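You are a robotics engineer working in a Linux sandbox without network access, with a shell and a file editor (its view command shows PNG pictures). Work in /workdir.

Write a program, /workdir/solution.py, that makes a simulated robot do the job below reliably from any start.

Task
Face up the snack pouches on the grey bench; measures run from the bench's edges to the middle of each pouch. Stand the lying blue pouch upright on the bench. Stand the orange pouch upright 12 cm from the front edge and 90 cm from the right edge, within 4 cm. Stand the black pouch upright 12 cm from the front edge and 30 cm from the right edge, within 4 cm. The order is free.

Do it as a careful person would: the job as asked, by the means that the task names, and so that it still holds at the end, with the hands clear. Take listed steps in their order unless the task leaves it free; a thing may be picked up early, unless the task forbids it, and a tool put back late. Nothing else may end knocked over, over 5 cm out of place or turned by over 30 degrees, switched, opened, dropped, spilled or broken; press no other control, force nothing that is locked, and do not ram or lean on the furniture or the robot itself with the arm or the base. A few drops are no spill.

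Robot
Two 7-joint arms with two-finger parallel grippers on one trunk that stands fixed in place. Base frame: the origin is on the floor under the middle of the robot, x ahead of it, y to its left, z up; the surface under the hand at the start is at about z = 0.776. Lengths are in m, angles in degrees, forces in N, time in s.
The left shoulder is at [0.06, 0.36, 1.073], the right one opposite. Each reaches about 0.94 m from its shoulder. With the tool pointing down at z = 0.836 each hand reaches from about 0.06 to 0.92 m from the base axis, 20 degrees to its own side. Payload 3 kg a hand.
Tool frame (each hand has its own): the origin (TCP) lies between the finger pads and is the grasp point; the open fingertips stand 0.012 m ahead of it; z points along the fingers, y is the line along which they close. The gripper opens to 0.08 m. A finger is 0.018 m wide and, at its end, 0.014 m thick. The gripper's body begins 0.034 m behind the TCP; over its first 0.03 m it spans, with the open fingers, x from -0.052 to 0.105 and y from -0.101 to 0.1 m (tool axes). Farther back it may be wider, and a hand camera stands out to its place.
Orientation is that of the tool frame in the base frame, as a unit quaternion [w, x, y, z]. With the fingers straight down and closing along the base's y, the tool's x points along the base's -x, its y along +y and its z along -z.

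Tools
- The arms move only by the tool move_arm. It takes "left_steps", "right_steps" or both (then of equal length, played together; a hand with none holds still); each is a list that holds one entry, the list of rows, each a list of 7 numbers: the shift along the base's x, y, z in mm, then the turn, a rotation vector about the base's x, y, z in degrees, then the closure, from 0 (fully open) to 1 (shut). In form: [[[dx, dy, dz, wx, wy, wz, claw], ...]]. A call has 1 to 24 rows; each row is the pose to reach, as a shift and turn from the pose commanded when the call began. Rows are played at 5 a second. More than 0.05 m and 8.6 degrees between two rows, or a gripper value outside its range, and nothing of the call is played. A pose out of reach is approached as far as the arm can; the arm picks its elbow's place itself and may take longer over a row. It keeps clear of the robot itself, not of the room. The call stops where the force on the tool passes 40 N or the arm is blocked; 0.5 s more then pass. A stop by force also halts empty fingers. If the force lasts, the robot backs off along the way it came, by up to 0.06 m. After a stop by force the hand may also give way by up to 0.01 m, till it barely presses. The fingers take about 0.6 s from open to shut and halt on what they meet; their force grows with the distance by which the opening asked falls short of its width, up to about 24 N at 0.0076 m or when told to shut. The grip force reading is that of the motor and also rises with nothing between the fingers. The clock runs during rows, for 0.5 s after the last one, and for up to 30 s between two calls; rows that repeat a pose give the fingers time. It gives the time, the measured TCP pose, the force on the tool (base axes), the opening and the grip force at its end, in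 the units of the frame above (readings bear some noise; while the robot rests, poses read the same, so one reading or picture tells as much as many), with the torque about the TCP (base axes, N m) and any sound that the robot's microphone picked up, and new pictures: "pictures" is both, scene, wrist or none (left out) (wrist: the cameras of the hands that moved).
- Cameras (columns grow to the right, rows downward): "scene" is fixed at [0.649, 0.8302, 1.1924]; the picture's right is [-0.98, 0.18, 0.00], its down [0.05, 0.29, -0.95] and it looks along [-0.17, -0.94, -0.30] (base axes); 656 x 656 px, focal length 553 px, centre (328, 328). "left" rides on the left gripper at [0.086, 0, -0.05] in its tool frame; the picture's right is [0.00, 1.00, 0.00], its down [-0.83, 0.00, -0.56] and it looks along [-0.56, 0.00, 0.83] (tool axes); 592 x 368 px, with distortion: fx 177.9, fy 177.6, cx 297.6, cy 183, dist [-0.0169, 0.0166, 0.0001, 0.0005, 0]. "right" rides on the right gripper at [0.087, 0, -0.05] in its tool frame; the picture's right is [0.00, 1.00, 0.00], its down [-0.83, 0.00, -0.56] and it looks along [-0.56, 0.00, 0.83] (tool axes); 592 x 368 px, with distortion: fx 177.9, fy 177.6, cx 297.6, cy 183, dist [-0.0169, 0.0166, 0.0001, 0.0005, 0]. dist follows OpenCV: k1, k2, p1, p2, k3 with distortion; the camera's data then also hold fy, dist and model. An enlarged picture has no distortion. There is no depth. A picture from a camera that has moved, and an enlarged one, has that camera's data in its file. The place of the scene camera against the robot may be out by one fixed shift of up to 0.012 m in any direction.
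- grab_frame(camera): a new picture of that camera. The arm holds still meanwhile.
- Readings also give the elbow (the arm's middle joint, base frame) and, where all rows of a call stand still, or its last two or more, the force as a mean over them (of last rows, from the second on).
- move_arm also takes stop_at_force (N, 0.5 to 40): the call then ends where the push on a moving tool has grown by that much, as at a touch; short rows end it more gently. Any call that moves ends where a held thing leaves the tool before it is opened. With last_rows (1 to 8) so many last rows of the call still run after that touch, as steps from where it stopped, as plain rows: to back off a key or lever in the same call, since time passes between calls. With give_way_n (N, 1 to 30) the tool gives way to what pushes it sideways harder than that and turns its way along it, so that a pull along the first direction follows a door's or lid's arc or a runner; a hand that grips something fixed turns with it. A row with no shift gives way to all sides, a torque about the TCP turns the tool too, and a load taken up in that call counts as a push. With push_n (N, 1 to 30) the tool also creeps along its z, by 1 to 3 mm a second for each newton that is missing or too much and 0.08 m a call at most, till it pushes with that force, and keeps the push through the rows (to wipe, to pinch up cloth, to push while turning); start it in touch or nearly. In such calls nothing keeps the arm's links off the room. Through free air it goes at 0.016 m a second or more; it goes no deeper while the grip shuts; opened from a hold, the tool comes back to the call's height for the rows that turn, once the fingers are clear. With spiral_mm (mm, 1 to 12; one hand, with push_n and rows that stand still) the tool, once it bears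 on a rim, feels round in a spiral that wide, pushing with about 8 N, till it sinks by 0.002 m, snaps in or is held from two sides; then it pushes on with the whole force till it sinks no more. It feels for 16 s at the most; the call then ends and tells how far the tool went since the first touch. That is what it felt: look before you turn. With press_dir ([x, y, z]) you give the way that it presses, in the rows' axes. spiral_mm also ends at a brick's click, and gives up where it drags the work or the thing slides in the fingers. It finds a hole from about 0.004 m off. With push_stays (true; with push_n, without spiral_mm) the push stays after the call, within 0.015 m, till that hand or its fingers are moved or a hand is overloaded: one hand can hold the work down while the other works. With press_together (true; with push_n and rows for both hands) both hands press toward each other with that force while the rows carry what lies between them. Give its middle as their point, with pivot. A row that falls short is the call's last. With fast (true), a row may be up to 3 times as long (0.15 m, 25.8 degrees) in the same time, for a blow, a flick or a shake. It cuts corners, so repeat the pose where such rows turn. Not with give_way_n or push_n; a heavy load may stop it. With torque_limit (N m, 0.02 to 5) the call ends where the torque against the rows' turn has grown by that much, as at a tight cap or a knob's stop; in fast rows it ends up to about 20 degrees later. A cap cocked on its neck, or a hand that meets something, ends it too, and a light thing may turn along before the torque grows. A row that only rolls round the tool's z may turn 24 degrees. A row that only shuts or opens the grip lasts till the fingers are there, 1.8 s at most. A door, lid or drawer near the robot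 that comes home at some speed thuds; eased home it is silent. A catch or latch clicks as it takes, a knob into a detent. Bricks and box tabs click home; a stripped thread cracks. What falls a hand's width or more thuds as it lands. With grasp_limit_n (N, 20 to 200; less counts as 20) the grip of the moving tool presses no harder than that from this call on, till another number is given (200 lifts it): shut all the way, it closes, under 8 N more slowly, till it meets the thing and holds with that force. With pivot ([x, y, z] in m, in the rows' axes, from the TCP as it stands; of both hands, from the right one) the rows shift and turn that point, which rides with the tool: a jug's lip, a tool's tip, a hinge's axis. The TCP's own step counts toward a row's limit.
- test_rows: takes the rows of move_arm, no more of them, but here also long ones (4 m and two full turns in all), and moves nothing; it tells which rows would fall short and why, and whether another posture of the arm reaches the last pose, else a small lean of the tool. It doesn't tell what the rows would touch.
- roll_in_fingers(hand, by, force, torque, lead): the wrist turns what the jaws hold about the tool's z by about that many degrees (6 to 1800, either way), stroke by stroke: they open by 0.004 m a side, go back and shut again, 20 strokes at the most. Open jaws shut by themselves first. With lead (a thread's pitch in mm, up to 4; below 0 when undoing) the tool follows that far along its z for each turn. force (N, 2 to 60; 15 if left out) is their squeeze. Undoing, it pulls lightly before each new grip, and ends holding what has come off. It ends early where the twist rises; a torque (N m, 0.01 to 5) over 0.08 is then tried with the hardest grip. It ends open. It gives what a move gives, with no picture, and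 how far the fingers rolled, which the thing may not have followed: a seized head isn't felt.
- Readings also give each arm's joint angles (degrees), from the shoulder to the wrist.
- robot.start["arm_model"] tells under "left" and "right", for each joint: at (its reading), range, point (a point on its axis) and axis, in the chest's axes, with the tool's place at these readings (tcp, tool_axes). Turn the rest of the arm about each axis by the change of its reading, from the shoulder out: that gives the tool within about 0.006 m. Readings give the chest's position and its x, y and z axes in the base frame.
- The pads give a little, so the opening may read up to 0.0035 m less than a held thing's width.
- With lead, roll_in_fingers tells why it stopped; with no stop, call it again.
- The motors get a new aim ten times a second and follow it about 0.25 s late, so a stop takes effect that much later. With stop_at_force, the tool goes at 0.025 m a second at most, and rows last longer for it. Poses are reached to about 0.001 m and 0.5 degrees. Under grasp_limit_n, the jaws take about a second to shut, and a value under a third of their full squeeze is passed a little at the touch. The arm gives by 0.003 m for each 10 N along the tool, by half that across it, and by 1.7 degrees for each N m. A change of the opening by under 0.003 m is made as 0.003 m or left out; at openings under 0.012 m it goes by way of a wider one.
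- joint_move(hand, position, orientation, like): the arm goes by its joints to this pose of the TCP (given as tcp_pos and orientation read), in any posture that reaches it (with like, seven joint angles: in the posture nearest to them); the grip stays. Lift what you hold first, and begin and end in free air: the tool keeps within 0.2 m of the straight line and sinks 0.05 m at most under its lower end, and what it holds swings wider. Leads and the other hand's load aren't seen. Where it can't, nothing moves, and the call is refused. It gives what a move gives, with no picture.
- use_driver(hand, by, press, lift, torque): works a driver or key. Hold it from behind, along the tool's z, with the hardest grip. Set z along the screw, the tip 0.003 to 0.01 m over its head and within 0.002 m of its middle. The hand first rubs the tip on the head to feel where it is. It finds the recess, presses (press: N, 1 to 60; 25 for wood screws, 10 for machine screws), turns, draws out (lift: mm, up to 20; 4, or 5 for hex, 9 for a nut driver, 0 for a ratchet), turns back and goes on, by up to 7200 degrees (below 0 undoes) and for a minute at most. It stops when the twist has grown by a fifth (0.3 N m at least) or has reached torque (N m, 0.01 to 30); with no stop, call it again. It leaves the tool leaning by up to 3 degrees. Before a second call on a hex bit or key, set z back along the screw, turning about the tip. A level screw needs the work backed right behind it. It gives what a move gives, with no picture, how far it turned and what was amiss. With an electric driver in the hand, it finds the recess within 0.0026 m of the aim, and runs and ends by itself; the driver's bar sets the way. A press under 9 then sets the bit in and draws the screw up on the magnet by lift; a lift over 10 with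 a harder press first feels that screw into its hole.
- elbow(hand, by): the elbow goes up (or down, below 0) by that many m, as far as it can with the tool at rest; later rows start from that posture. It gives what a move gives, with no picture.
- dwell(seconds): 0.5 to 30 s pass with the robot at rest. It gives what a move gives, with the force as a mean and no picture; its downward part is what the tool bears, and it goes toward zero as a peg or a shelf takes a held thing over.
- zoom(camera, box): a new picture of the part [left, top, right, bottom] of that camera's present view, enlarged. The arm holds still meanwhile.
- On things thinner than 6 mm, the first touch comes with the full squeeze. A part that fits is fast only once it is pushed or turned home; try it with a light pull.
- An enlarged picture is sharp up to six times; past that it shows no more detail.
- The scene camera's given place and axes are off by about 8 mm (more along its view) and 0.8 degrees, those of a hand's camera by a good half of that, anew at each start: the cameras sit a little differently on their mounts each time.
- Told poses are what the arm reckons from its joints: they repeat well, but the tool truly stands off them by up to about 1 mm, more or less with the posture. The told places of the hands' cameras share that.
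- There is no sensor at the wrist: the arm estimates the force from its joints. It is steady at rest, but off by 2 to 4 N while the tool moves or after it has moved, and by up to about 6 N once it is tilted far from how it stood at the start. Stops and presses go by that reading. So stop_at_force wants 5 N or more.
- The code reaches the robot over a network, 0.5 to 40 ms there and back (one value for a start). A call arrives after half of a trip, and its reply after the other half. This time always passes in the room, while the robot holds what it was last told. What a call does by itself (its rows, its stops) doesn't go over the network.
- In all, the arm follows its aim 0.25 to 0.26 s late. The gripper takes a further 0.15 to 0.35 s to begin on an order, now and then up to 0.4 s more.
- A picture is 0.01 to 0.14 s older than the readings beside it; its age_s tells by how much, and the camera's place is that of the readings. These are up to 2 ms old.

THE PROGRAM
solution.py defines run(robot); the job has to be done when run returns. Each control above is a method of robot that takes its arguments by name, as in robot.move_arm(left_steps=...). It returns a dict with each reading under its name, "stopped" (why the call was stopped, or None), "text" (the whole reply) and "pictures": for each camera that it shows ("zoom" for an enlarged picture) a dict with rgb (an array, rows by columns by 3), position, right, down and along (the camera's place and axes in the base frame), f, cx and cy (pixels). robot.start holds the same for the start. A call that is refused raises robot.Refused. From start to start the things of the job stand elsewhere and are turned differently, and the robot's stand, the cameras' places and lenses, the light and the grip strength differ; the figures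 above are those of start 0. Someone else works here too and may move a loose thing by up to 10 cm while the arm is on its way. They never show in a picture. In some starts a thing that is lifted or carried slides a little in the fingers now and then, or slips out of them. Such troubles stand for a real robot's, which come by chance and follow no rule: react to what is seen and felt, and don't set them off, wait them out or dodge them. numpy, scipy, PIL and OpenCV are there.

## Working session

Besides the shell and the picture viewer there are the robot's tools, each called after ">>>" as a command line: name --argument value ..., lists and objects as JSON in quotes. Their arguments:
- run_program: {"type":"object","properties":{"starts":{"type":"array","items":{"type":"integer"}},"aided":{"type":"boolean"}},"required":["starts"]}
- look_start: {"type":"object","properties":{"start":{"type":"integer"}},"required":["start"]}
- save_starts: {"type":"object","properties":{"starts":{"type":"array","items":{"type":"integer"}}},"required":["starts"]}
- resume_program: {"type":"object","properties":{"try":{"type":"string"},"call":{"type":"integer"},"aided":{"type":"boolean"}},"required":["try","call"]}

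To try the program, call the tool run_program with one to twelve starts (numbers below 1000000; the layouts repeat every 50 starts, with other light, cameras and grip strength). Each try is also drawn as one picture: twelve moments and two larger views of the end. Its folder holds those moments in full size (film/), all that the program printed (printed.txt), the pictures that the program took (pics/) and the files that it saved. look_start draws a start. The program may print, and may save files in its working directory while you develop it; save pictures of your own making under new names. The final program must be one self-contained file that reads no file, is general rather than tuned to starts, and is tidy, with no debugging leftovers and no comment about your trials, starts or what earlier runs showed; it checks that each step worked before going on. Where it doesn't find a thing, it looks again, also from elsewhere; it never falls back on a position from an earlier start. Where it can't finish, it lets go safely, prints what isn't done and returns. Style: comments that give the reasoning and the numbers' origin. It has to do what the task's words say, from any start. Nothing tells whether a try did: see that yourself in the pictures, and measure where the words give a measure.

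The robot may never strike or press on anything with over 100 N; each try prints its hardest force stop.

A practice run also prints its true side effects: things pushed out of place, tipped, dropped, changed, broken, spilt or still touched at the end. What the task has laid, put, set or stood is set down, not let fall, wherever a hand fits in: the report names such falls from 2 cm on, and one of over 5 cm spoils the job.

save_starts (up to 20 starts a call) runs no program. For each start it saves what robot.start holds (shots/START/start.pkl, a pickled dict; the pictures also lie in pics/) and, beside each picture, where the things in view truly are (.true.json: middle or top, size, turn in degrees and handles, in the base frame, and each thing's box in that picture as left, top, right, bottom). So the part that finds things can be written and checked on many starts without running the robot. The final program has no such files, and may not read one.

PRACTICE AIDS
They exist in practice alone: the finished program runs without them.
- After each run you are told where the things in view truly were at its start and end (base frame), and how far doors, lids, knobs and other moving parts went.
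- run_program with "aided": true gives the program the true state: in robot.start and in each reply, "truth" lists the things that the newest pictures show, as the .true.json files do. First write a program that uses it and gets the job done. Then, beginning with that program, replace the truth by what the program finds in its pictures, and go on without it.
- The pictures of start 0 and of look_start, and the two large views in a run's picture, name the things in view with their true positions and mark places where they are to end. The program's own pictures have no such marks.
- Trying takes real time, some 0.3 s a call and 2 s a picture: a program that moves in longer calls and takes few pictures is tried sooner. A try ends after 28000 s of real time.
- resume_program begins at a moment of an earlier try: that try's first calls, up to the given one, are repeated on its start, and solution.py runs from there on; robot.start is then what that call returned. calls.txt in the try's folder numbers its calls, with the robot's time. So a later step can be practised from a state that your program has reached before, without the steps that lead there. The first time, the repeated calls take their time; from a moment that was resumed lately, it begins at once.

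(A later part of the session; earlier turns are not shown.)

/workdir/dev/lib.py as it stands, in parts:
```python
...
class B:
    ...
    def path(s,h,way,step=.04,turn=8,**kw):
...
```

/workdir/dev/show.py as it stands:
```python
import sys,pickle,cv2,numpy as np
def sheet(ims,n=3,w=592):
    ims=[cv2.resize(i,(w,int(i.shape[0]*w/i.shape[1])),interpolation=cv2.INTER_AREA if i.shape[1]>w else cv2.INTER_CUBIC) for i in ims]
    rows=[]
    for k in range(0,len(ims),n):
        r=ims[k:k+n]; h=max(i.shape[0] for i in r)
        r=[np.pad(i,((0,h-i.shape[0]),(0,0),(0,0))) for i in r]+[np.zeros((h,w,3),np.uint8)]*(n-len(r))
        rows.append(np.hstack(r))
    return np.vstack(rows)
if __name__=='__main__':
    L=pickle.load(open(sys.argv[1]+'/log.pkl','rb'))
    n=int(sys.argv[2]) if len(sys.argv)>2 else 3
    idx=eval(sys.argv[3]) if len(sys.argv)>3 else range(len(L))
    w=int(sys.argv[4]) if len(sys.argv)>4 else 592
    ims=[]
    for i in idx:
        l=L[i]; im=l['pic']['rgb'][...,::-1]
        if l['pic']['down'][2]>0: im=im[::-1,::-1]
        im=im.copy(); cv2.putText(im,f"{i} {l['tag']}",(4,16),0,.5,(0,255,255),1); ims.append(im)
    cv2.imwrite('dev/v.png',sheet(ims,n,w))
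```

>>> run_program --starts '[0,1,2,3,4,5,6,7,9,10,11,12]' --aided true

```text
start 0: the program ran to its end; ended at 25 s after 15 calls; force stops 0; side effects: none; picture: runs/011_start0/film.png
truly, at the start (base frame, m): aloo sev pouch middle [0.599, -0.02, 0.814], turned -90.0 degrees; filling bench top [0.8, 0.26, 0.776], turned -90.0 degrees; ratlami sev pouch middle [0.755, 0.176, 0.917], turned -165.0 degrees; pudina mix pouch middle [0.758, -0.374, 0.917], turned 61.0 degrees; lid middle [0.725, 0.465, 0.835], turned -88.0 degrees; vanilla round pack middle [0.52, 0.55, 0.798], turned -90.0 degrees; food box middle [0.725, 0.465, 0.806], turned -88.0 degrees
truly, at the end (base frame, m): aloo sev pouch middle [0.599, -0.02, 0.814], turned -90.0 degrees; filling bench top [0.8, 0.26, 0.776], turned -90.0 degrees; ratlami sev pouch middle [0.755, 0.176, 0.917], turned -165.0 degrees; pudina mix pouch middle [0.758, -0.374, 0.917], turned 61.0 degrees
 t 2.3 p [0.4002, 0.2502, 1.3298] F [-0.7, 0.7, -0.8] M [-0.13, -0.14, 0.12] w 0.0799 0.1 q [6.3, -37.0, 7.9, 116.5, 3.1, 92.4, 13.4]
 t 4.4 p [0.3998, -0.2499, 1.3298] F [-1.0, 0.7, -1.0] M [-0.24, -0.09, -0.05] w 0.0799 0.2 q [8.3, -37.1, 6.9, 116.8, 2.0, 92.1, 14.5]
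ratlami 0 -165.0
 t 9.5 p [0.7543, 0.1767, 1.1207] F [-0.6, 0.4, 0.6] M [-0.14, -0.01, -0.05] w 0.0799 0.1 q [13.4, 32.7, 2.1, 64.6, -1.2, 82.9, -149.8]
pudina 0 61.0
 t 17.5 p [0.7574, -0.3733, 1.1211] F [-1.8, -0.4, -0.4] M [0.07, -0.12, -0.12] w 0.0799 0.2 q [5.2, 27.3, -8.6, 73.4, 4.0, 79.5, -64.3]
 t 24.4 p [0.5996, -0.0197, 0.9703] F [-1.7, -0.2, -0.8] M [-0.22, -0.22, -0.07] w 0.0799 0.1 q [24.6, 21.5, 8.4, 104.9, -3.7, 53.8, -55.5]

start 1: the program ran to its end; ended at 25 s after 15 calls; force stops 0; side effects: none; picture: runs/011_start1/film.png
truly, at the start (base frame, m): aloo sev pouch middle [0.649, 0.03, 0.814], turned -90.0 degrees; filling bench top [0.85, 0.31, 0.776], turned -90.0 degrees; ratlami sev pouch middle [0.754, 0.221, 0.917], turned -19.0 degrees; pudina mix pouch middle [0.815, -0.436, 0.917], turned -47.0 degrees
truly, at the end (base frame, m): aloo sev pouch middle [0.649, 0.03, 0.814], turned -90.0 degrees; filling bench top [0.85, 0.31, 0.776], turned -90.0 degrees; ratlami sev pouch middle [0.754, 0.221, 0.917], turned -19.0 degrees; pudina mix pouch middle [0.815, -0.436, 0.917], turned -47.0 degrees
 t 2.1 p [0.3997, 0.2494, 1.3294] F [0.2, 1.3, -0.3] M [-0.21, 0.03, -0.24] w 0.08 0.0 q [8.4, -37.0, 6.9, 116.8, 1.9, 92.2, 14.5]
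 t 4.4 p [0.4001, -0.2496, 1.3296] F [0.8, 0.5, -0.1] M [-0.15, -0.18, -0.07] w 0.08 0.0 q [9.0, -36.9, 6.4, 116.7, 1.8, 92.2, 14.7]
ratlami 0 -19.0
 t 7.5 p [0.7535, 0.2216, 1.1211] F [0.7, 0.5, 0.6] M [-0.12, 0.12, -0.11] w 0.08 0.0 q [6.9, 29.7, 6.2, 69.5, -2.9, 81.1, -6.0]
pudina 0 133.0
 t 15.8 p [0.8155, -0.4355, 1.1215] F [1.3, -1.4, -2.4] M [-0.02, 0.0, -0.11] w 0.08 0.1 q [0.2, 50.6, -15.9, 35.0, 12.2, 95.1, -141.9]
 t 25.0 p [0.65, 0.0298, 0.97] F [0.4, 2.2, -1.3] M [-0.29, -0.07, -0.18] w 0.08 0.1 q [25.2, 34.0, 10.5, 85.4, -6.8, 61.2, -52.9]

start 2: the program ran to its end; ended at 20 s after 17 calls; force stops 0; side effects: none; picture: runs/011_start2/film.png
truly, at the start (base frame, m): aloo sev pouch middle [0.549, 0.08, 0.814], turned -90.0 degrees; filling bench top [0.75, 0.36, 0.776], turned -90.0 degrees; ratlami sev pouch middle [0.713, 0.31, 0.917], turned 178.0 degrees; pudina mix pouch middle [0.727, -0.144, 0.917], turned 19.0 degrees; vanilla round pack middle [0.47, 0.65, 0.798], turned -90.0 degrees; lid middle [0.675, 0.565, 0.835], turned -88.0 degrees
truly, at the end (base frame, m): aloo sev pouch middle [0.549, 0.08, 0.814], turned -90.0 degrees; filling bench top [0.75, 0.36, 0.776], turned -90.0 degrees; ratlami sev pouch middle [0.713, 0.31, 0.917], turned 178.0 degrees; pudina mix pouch middle [0.727, -0.144, 0.917], turned 19.0 degrees
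truly, parts that move: scanner clear key slides from 0 (shut) to 3 (open) mm: -0 at the start, -0 to -0 on the way, -0 at the end
 t 2.3 p [0.4002, 0.2499, 1.3298] F [3.0, 0.7, -0.3] M [-0.04, 0.31, -0.08] w 0.0799 0.0 q [4.6, -37.1, 9.1, 116.5, 3.7, 92.4, 12.9]
 t 4.6 p [0.4, -0.2496, 1.3292] F [0.7, 1.1, 0.4] M [-0.14, 0.21, 0.05] w 0.0799 0.1 q [16.4, -36.6, 1.8, 116.8, -1.2, 92.1, 17.8]
ratlami 0 -2.0
 t 7.4 p [0.7131, 0.3104, 1.1201] F [1.9, -0.6, 0.1] M [0.1, 0.18, -0.05] w 0.0799 0.1 q [-0.1, 17.8, 5.2, 87.6, -1.5, 74.7, 3.2]
pudina 0 19.0
 t 13.2 p [0.7271, -0.1434, 1.1201] F [0.4, -0.8, 1.1] M [0.02, 0.25, -0.06] w 0.0799 0.1 q [14.7, 28.3, 4.4, 71.7, -1.8, 80.3, -0.3]
 t 20.1 p [0.5486, 0.08, 0.9701] F [0.5, -0.5, 1.3] M [-0.05, 0.09, 0.1] w 0.0799 0.0 q [33.5, 24.8, 9.6, 99.9, -5.1, 55.6, -44.8]

start 3: the program ran to its end; ended at 22 s after 16 calls; force stops 0; side effects: none; picture: runs/011_start3/film.png
truly, at the start (base frame, m): aloo sev pouch middle [0.649, 0.03, 0.814], turned -90.0 degrees; ratlami sev pouch middle [0.788, 0.256, 0.917], turned -55.0 degrees; pudina mix pouch middle [0.828, -0.232, 0.917], turned -131.0 degrees; lid middle [0.775, 0.515, 0.835], turned -88.0 degrees; vanilla round pack middle [0.57, 0.6, 0.798], turned -90.0 degrees; food box middle [0.775, 0.515, 0.806], turned -88.0 degrees
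truly, at the end (base frame, m): aloo sev pouch middle [0.649, 0.03, 0.814], turned -90.0 degrees; ratlami sev pouch middle [0.788, 0.256, 0.917], turned -55.0 degrees; pudina mix pouch middle [0.828, -0.232, 0.917], turned -131.0 degrees
truly, parts that move: scanner clear key slides from 0 (shut) to 3 (open) mm: -0 at the start, -0 to -0 on the way, -0 at the end
 t 2.7 p [0.3996, 0.2496, 1.3295] F [1.0, -0.6, 0.6] M [0.18, 0.1, 0.06] w 0.0799 0.2 q [4.2, -37.3, 9.3, 116.6, 4.0, 92.5, 12.8]
 t 5.2 p [0.4003, -0.2501, 1.3295] F [-0.1, -1.7, -0.8] M [0.27, -0.11, 0.15] w 0.0799 0.0 q [15.6, -36.7, 2.4, 116.9, -1.0, 92.0, 17.7]
ratlami 0 -55.0
 t 8.6 p [0.788, 0.2558, 1.1202] F [-0.1, 1.6, 1.4] M [-0.08, -0.18, 0.11] w 0.0799 0.1 q [5.2, 37.5, 5.1, 56.9, -3.1, 85.6, -45.5]
pudina 8 49.0
 t 14.9 p [0.8275, -0.2323, 1.1206] F [-1.0, -1.1, -0.3] M [0.16, -0.15, -0.18] w 0.0799 0.1 q [11.1, 43.3, -2.6, 49.1, 0.5, 80.0, -39.5]
 t 22.1 p [0.6491, 0.0301, 0.9704] F [-0.3, -0.4, -0.1] M [0.01, -0.3, -0.06] w 0.0799 0.0 q [29.0, 33.6, 5.7, 85.5, -3.8, 61.2, -54.3]

start 4: the program ran to its end; ended at 25 s after 15 calls; force stops 0; side effects: none; picture: runs/011_start4/film.png
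truly, at the start (base frame, m): aloo sev pouch middle [0.549, 0.03, 0.814], turned -90.0 degrees; filling bench top [0.75, 0.31, 0.776], turned -90.0 degrees; ratlami sev pouch middle [0.707, 0.305, 0.917], turned -170.0 degrees; pudina mix pouch middle [0.727, -0.357, 0.917], turned 53.0 degrees; lid middle [0.675, 0.515, 0.835], turned -88.0 degrees; food box middle [0.675, 0.515, 0.806], turned -88.0 degrees; vanilla round pack middle [0.47, 0.6, 0.798], turned -90.0 degrees
truly, at the end (base frame, m): aloo sev pouch middle [0.549, 0.03, 0.814], turned -90.0 degrees; filling bench top [0.75, 0.31, 0.776], turned -90.0 degrees; ratlami sev pouch middle [0.707, 0.305, 0.917], turned -170.0 degrees; pudina mix pouch middle [0.727, -0.357, 0.917], turned 53.0 degrees
truly, parts that move: scanner clear key slides from 0 (shut) to 3 (open) mm: -0 at the start, -0 to -0 on the way, -0 at the end; print key slides from 0 (shut) to 3 (open) mm: -0 at the start, -0 to -0 on the way, -0 at the end
 t 2.4 p [0.3999, 0.2499, 1.3298] F [2.0, -0.3, -0.2] M [-0.05, 0.23, 0.07] w 0.08 0.0 q [8.3, -37.1, 6.9, 116.8, 2.0, 92.0, 14.4]
 t 5.0 p [0.4003, -0.2497, 1.3296] F [2.6, 0.1, -0.7] M [-0.09, 0.27, -0.02] w 0.08 0.1 q [14.1, -36.5, 3.3, 116.6, -0.3, 92.2, 16.7]
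ratlami 0 -170.0
 t 10.1 p [0.707, 0.3056, 1.12] F [1.6, -1.0, -0.3] M [0.0, 0.38, 0.01] w 0.08 0.0 q [18.2, 17.2, -15.7, 89.1, 4.8, 74.4, -168.3]
pudina 0 53.0
 t 17.9 p [0.7267, -0.3567, 1.1205] F [-0.2, 0.4, -0.9] M [-0.09, 0.01, 0.01] w 0.08 0.0 q [10.7, 20.7, -12.8, 83.8, 4.7, 76.1, -55.4]
 t 24.6 p [0.5488, 0.0307, 0.9705] F [1.4, -1.2, 0.8] M [0.02, 0.28, 0.03] w 0.08 0.1 q [32.0, 19.5, 7.2, 107.8, -2.9, 53.1, -49.5]

start 5: the program ran to its end; ended at 25 s after 15 calls; force stops 0; side effects: none; picture: runs/011_start5/film.png
truly, at the start (base frame, m): aloo sev pouch middle [0.599, -0.02, 0.814], turned -90.0 degrees; filling bench top [0.8, 0.26, 0.776], turned -90.0 degrees; ratlami sev pouch middle [0.664, 0.248, 0.917], turned 148.0 degrees; pudina mix pouch middle [0.775, -0.49, 0.917], turned -18.0 degrees; lid middle [0.725, 0.465, 0.835], turned -88.0 degrees; food box middle [0.725, 0.465, 0.806], turned -88.0 degrees; vanilla round pack middle [0.52, 0.55, 0.798], turned -90.0 degrees
truly, at the end (base frame, m): aloo sev pouch middle [0.599, -0.02, 0.814], turned -90.0 degrees; filling bench top [0.8, 0.26, 0.776], turned -90.0 degrees; ratlami sev pouch middle [0.664, 0.248, 0.917], turned 148.0 degrees; pudina mix pouch middle [0.775, -0.49, 0.917], turned -18.0 degrees
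 t 2.4 p [0.4, 0.2505, 1.3299] F [-0.2, -1.1, -0.5] M [0.21, -0.18, -0.04] w 0.08 0.2 q [10.4, -36.9, 5.5, 116.8, 1.3, 92.1, 15.1]
 t 4.8 p [0.3995, -0.2499, 1.3297] F [-0.4, 0.2, -0.5] M [0.09, 0.14, 0.01] w 0.08 0.1 q [13.3, -36.7, 3.8, 116.7, 0.0, 92.2, 16.4]
ratlami 0 -32.0
 t 8.1 p [0.6638, 0.248, 1.1213] F [-0.2, -1.0, -0.7] M [-0.01, -0.26, -0.05] w 0.08 0.0 q [9.8, 9.9, 0.7, 98.3, -0.1, 71.9, -21.2]
pudina 0 162.0
 t 15.8 p [0.7748, -0.4895, 1.119] F [-0.3, 1.0, 0.5] M [0.15, 0.13, 0.06] w 0.08 0.1 q [8.3, 38.1, -30.7, 60.7, 18.3, 85.7, -180.3]
 t 24.9 p [0.599, -0.0195, 0.9702] F [-0.2, 1.1, 0.7] M [0.2, 0.15, 0.04] w 0.08 0.1 q [29.6, 21.2, 3.0, 105.1, -1.6, 53.6, -56.9]

start 6: the program ran to its end; ended at 24 s after 15 calls; force stops 0; side effects: none; picture: runs/011_start6/film.png
truly, at the start (base frame, m): aloo sev pouch middle [0.599, 0.03, 0.814], turned -90.0 degrees; filling bench top [0.8, 0.31, 0.776], turned -90.0 degrees; ratlami sev pouch middle [0.755, 0.234, 0.917], turned -149.0 degrees; pudina mix pouch middle [0.781, -0.369, 0.917], turned 144.0 degrees; lid middle [0.725, 0.515, 0.835], turned -88.0 degrees; food box middle [0.725, 0.515, 0.806], turned -88.0 degrees; vanilla round pack middle [0.52, 0.6, 0.798], turned -90.0 degrees
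truly, at the end (base frame, m): aloo sev pouch middle [0.599, 0.03, 0.814], turned -90.0 degrees; filling bench top [0.8, 0.31, 0.776], turned -90.0 degrees; ratlami sev pouch middle [0.755, 0.234, 0.917], turned -149.0 degrees; pudina mix pouch middle [0.781, -0.369, 0.917], turned 144.0 degrees
truly, parts that move: scanner clear key slides from 0 (shut) to 3 (open) mm: -0 at the start, -0 to -0 on the way, -0 at the end
 t 2.4 p [0.3999, 0.2502, 1.3288] F [-2.4, -1.4, -1.2] M [0.18, -0.18, 0.16] w 0.0799 0.1 q [4.6, -37.1, 9.1, 116.6, 3.6, 92.6, 12.4]
 t 5.0 p [0.3999, -0.2501, 1.3296] F [-0.6, -1.3, 3.4] M [0.23, -0.05, 0.05] w 0.0799 0.0 q [13.3, -36.8, 3.7, 116.9, 0.1, 91.9, 16.4]
ratlami 0 -149.0
 t 9.6 p [0.755, 0.2348, 1.1201] F [-2.3, 0.9, 0.4] M [-0.31, -0.16, 0.07] w 0.0799 0.1 q [11.0, 29.4, -1.1, 70.0, 0.5, 80.8, -139.1]
pudina 0 -36.0
 t 17.2 p [0.7815, -0.3693, 1.1204] F [-2.0, 0.4, 1.2] M [0.07, -0.26, -0.1] w 0.0799 0.0 q [1.3, 33.4, -3.3, 63.6, 1.9, 83.2, 34.3]
 t 24.2 p [0.5996, 0.03, 0.9698] F [-2.0, -1.3, 1.5] M [0.17, -0.2, -0.05] w 0.0799 0.1 q [28.6, 26.2, 8.3, 97.6, -4.2, 56.6, -51.5]

start 7: the program ran to its end; ended at 24 s after 17 calls; force stops 0; side effects: none; picture: runs/011_start7/film.png
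truly, at the start (base frame, m): aloo sev pouch middle [0.649, 0.03, 0.814], turned -90.0 degrees; filling bench top [0.85, 0.31, 0.776], turned -90.0 degrees; ratlami sev pouch middle [0.713, 0.32, 0.917], turned 162.0 degrees; pudina mix pouch middle [0.825, -0.381, 0.917], turned 44.0 degrees
truly, at the end (base frame, m): aloo sev pouch middle [0.649, 0.03, 0.814], turned -90.0 degrees; filling bench top [0.85, 0.31, 0.776], turned -90.0 degrees; ratlami sev pouch middle [0.713, 0.32, 0.917], turned 162.0 degrees; pudina mix pouch middle [0.825, -0.381, 0.917], turned 44.0 degrees
 t 2.1 p [0.3997, 0.2505, 1.3302] F [-0.8, -0.2, 1.0] M [0.18, -0.15, -0.03] w 0.08 0.1 q [9.4, -36.8, 6.0, 116.6, 1.8, 92.3, 14.5]
 t 4.8 p [0.3995, -0.2499, 1.3301] F [1.3, -0.3, -0.1] M [-0.1, 0.29, -0.05] w 0.08 0.0 q [13.0, -36.8, 3.9, 116.7, 0.3, 92.2, 16.4]
ratlami 0 -18.0
 t 8.4 p [0.7128, 0.3198, 1.1199] F [0.2, -0.1, 0.4] M [0.15, 0.01, 0.12] w 0.08 0.1 q [5.2, 17.7, -1.9, 87.6, 0.4, 75.0, -14.9]
pudina 8 44.0
 t 15.9 p [0.8247, -0.3809, 1.1219] F [1.4, 1.5, -0.1] M [-0.03, 0.27, -0.27] w 0.08 0.1 q [4.3, 38.0, -9.9, 58.2, 6.8, 76.2, -48.3]
 t 23.9 p [0.6496, 0.0303, 0.9701] F [1.2, 0.6, -0.4] M [-0.03, 0.06, -0.15] w 0.08 0.1 q [27.0, 33.8, 8.2, 85.4, -5.2, 61.3, -53.3]

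start 9: the program ran to its end; ended at 27 s after 16 calls; force stops 0; side effects: none; picture: runs/011_start9/film.png
truly, at the start (base frame, m): aloo sev pouch middle [0.649, 0.08, 0.814], turned -90.0 degrees; filling bench top [0.85, 0.36, 0.776], turned -90.0 degrees; ratlami sev pouch middle [0.755, 0.377, 0.917], turned -175.0 degrees; pudina mix pouch middle [0.843, -0.354, 0.917], turned -143.0 degrees; vanilla round pack middle [0.57, 0.65, 0.798], turned -90.0 degrees; lid middle [0.775, 0.565, 0.835], turned -88.0 degrees; food box middle [0.775, 0.565, 0.806], turned -88.0 degrees
truly, at the end (base frame, m): aloo sev pouch middle [0.649, 0.08, 0.814], turned -90.0 degrees; filling bench top [0.85, 0.36, 0.776], turned -90.0 degrees; ratlami sev pouch middle [0.755, 0.377, 0.917], turned -175.0 degrees; pudina mix pouch middle [0.843, -0.354, 0.917], turned -143.0 degrees
truly, parts that move: print key slides from 0 (shut) to 3 (open) mm: -0 at the start, -0 to -0 on the way, -0 at the end; scanner clear key slides from 0 (shut) to 3 (open) mm: -0 at the start, -0 to -0 on the way, -0 at the end
 t 2.5 p [0.3998, 0.2495, 1.3296] F [1.5, 0.6, -0.8] M [0.11, -0.03, 0.0] w 0.0799 0.1 q [2.5, -37.3, 10.4, 116.4, 4.5, 92.8, 12.0]
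 t 5.2 p [0.4002, -0.2499, 1.3295] F [-0.4, 2.9, 2.1] M [-0.17, 0.08, 0.09] w 0.0799 0.1 q [52.0, -40.1, -18.9, 116.2, -16.9, 95.1, 34.0]
ratlami 0 -175.0
 t 10.2 p [0.7546, 0.3772, 1.1205] F [0.5, 0.3, -0.7] M [0.05, -0.09, 0.11] w 0.0799 0.1 q [9.4, 27.2, -14.7, 74.3, 6.9, 79.6, -180.3]
pudina 8 37.0
 t 19.3 p [0.843, -0.3537, 1.1208] F [-1.7, 1.2, 0.0] M [-0.05, -0.17, -0.12] w 0.0799 0.1 q [18.6, 50.5, -41.2, 44.8, 31.9, 84.6, -46.2]
 t 26.8 p [0.6494, 0.0802, 0.9701] F [-0.8, 4.2, 0.9] M [-0.61, 0.0, 0.04] w 0.0799 0.1 q [57.0, 43.3, -29.1, 74.6, 21.1, 67.7, -63.7]

start 10: the program ran to its end; ended at 25 s after 15 calls; force stops 0; side effects: none; picture: runs/011_start10/film.png
truly, at the start (base frame, m): aloo sev pouch middle [0.599, 0.08, 0.814], turned -90.0 degrees; ratlami sev pouch middle [0.77, 0.36, 0.917], turned -62.0 degrees; pudina mix pouch middle [0.776, -0.321, 0.917], turned -65.0 degrees; lid middle [0.725, 0.565, 0.835], turned -88.0 degrees; vanilla round pack middle [0.52, 0.65, 0.798], turned -90.0 degrees; food box middle [0.725, 0.565, 0.806], turned -88.0 degrees
truly, at the end (base frame, m): aloo sev pouch middle [0.599, 0.08, 0.814], turned -90.0 degrees; ratlami sev pouch middle [0.77, 0.36, 0.917], turned -62.0 degrees; pudina mix pouch middle [0.776, -0.321, 0.917], turned -65.0 degrees
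truly, parts that move: scanner clear key slides from 0 (shut) to 3 (open) mm: -0 at the start, -0 to -0 on the way, -0 at the end; print key slides from 0 (shut) to 3 (open) mm: -0 at the start, -0 to -0 on the way, -0 at the end
 t 2.4 p [0.3999, 0.2496, 1.3302] F [2.2, 1.6, 0.8] M [-0.22, 0.26, -0.08] w 0.0799 0.0 q [5.1, -37.3, 8.8, 116.7, 3.4, 92.2, 13.1]
 t 5.4 p [0.3996, -0.2508, 1.3302] F [0.4, -0.5, 0.6] M [0.1, 0.18, -0.11] w 0.0799 0.1 q [14.4, -36.8, 3.0, 116.8, -0.3, 92.0, 16.8]
ratlami 0 -62.0
 t 8.6 p [0.7701, 0.3601, 1.1196] F [1.6, 1.0, 0.6] M [-0.2, 0.11, -0.04] w 0.0799 0.0 q [3.0, 30.2, -4.5, 68.7, 2.5, 81.3, -63.2]
pudina 0 115.0
 t 16.2 p [0.7755, -0.3208, 1.1208] F [-0.5, 1.3, 1.3] M [-0.16, 0.01, -0.01] w 0.0799 0.1 q [12.5, 32.6, -14.0, 65.6, 7.5, 82.7, -115.3]
 t 24.7 p [0.5988, 0.081, 0.9714] F [-2.0, 0.5, 2.9] M [-0.07, -0.15, -0.03] w 0.0799 0.1 q [32.7, 31.6, 8.2, 88.8, -5.0, 59.9, -47.9]

start 11: the program ran to its end; ended at 22 s after 17 calls; force stops 0; side effects: none; picture: runs/011_start11/film.png
truly, at the start (base frame, m): aloo sev pouch middle [0.649, 0.08, 0.814], turned -90.0 degrees; filling bench top [0.85, 0.36, 0.776], turned -90.0 degrees; ratlami sev pouch middle [0.713, 0.393, 0.917], turned 169.0 degrees; pudina mix pouch middle [0.836, -0.302, 0.917], turned 25.0 degrees; lid middle [0.775, 0.565, 0.835], turned -88.0 degrees; vanilla round pack middle [0.57, 0.65, 0.798], turned -90.0 degrees
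truly, at the end (base frame, m): aloo sev pouch middle [0.649, 0.08, 0.814], turned -90.0 degrees; filling bench top [0.85, 0.36, 0.776], turned -90.0 degrees; ratlami sev pouch middle [0.713, 0.393, 0.917], turned 169.0 degrees; pudina mix pouch middle [0.836, -0.302, 0.917], turned 25.0 degrees
truly, parts that move: print key slides from 0 (shut) to 3 (open) mm: -0 at the start, -0 to -0 on the way, -0 at the end
 t 2.5 p [0.3993, 0.2499, 1.3303] F [-0.7, -0.5, -0.2] M [0.04, -0.24, 0.28] w 0.08 0.0 q [4.8, -37.3, 9.0, 116.6, 3.5, 92.4, 12.8]
 t 5.2 p [0.4, -0.2497, 1.3297] F [0.2, 1.0, -0.4] M [-0.06, -0.15, 0.02] w 0.08 0.0 q [17.0, -36.5, 1.5, 116.6, -1.5, 92.3, 17.9]
ratlami 0 -11.0
 t 8.0 p [0.7132, 0.3931, 1.12] F [-0.6, -0.7, 0.2] M [0.0, -0.12, 0.17] w 0.08 0.1 q [-1.0, 17.6, -2.4, 87.8, 1.0, 74.6, -14.3]
pudina 8 25.0
 t 14.4 p [0.8362, -0.3018, 1.1201] F [0.0, -0.4, -2.2] M [-0.09, -0.31, -0.24] w 0.08 0.0 q [7.8, 42.8, -6.4, 50.1, 4.0, 79.2, -22.0]
 t 22.0 p [0.6493, 0.0801, 0.9699] F [0.9, 0.6, -3.4] M [-0.19, 0.01, -0.11] w 0.08 0.1 q [32.6, 39.7, 5.9, 75.3, -4.3, 65.3, -50.9]

start 12: the program ran to its end; ended at 23 s after 15 calls; force stops 0; side effects: none; picture: runs/011_start12/film.png
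truly, at the start (base frame, m): aloo sev pouch middle [0.549, 0.08, 0.814], turned -90.0 degrees; ratlami sev pouch middle [0.682, 0.306, 0.917], turned 88.0 degrees; pudina mix pouch middle [0.72, -0.399, 0.917], turned 100.0 degrees; lid middle [0.675, 0.565, 0.835], turned -88.0 degrees
truly, at the end (base frame, m): aloo sev pouch middle [0.549, 0.08, 0.814], turned -90.0 degrees; ratlami sev pouch middle [0.682, 0.306, 0.917], turned 88.0 degrees; pudina mix pouch middle [0.72, -0.399, 0.917], turned 100.0 degrees
 t 2.0 p [0.3995, 0.2501, 1.3293] F [0.1, -0.9, -1.1] M [0.11, -0.26, 0.1] w 0.0799 0.1 q [4.3, -37.5, 9.2, 116.9, 3.8, 92.2, 12.7]
 t 4.2 p [0.4, -0.2504, 1.3296] F [0.0, -2.5, -0.7] M [0.16, 0.15, 0.06] w 0.0799 0.1 q [13.8, -36.7, 3.4, 116.8, -0.1, 92.1, 16.5]
ratlami 0 88.0
 t 8.0 p [0.6812, 0.3061, 1.1205] F [0.3, -0.5, -0.2] M [0.11, -0.14, 0.05] w 0.0799 0.1 q [-10.2, 12.2, 16.9, 95.8, -3.9, 72.6, 95.6]
pudina 0 -80.0
 t 14.8 p [0.7198, -0.3989, 1.1203] F [-1.6, -2.5, 0.4] M [0.19, -0.03, -0.06] w 0.0799 0.1 q [-2.7, 18.9, -0.9, 85.9, 0.4, 75.1, 76.2]
 t 23.4 p [0.5497, 0.0798, 0.9707] F [-0.1, -1.3, -0.9] M [0.08, 0.08, -0.08] w 0.0799 0.1 q [32.5, 25.0, 10.7, 99.6, -5.3, 56.1, -44.8]
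```

```bash
cd /workdir; cat > dev/t4.py <<'E'
import sys,glob,pickle; sys.path.insert(0,'dev')
from show import *
ims=[]
for d in sorted(glob.glob('runs/011_*'))[:6]:
    L=pickle.load(open(d+'/log.pkl','rb'))
    for l in L[:5]: ims.append(l['pic']['rgb'][::-1,::-1,::-1].copy())
cv2.imwrite('dev/v.png',sheet(ims,5,400))
E
python3 dev/t4.py
```

```text
(no output)
```

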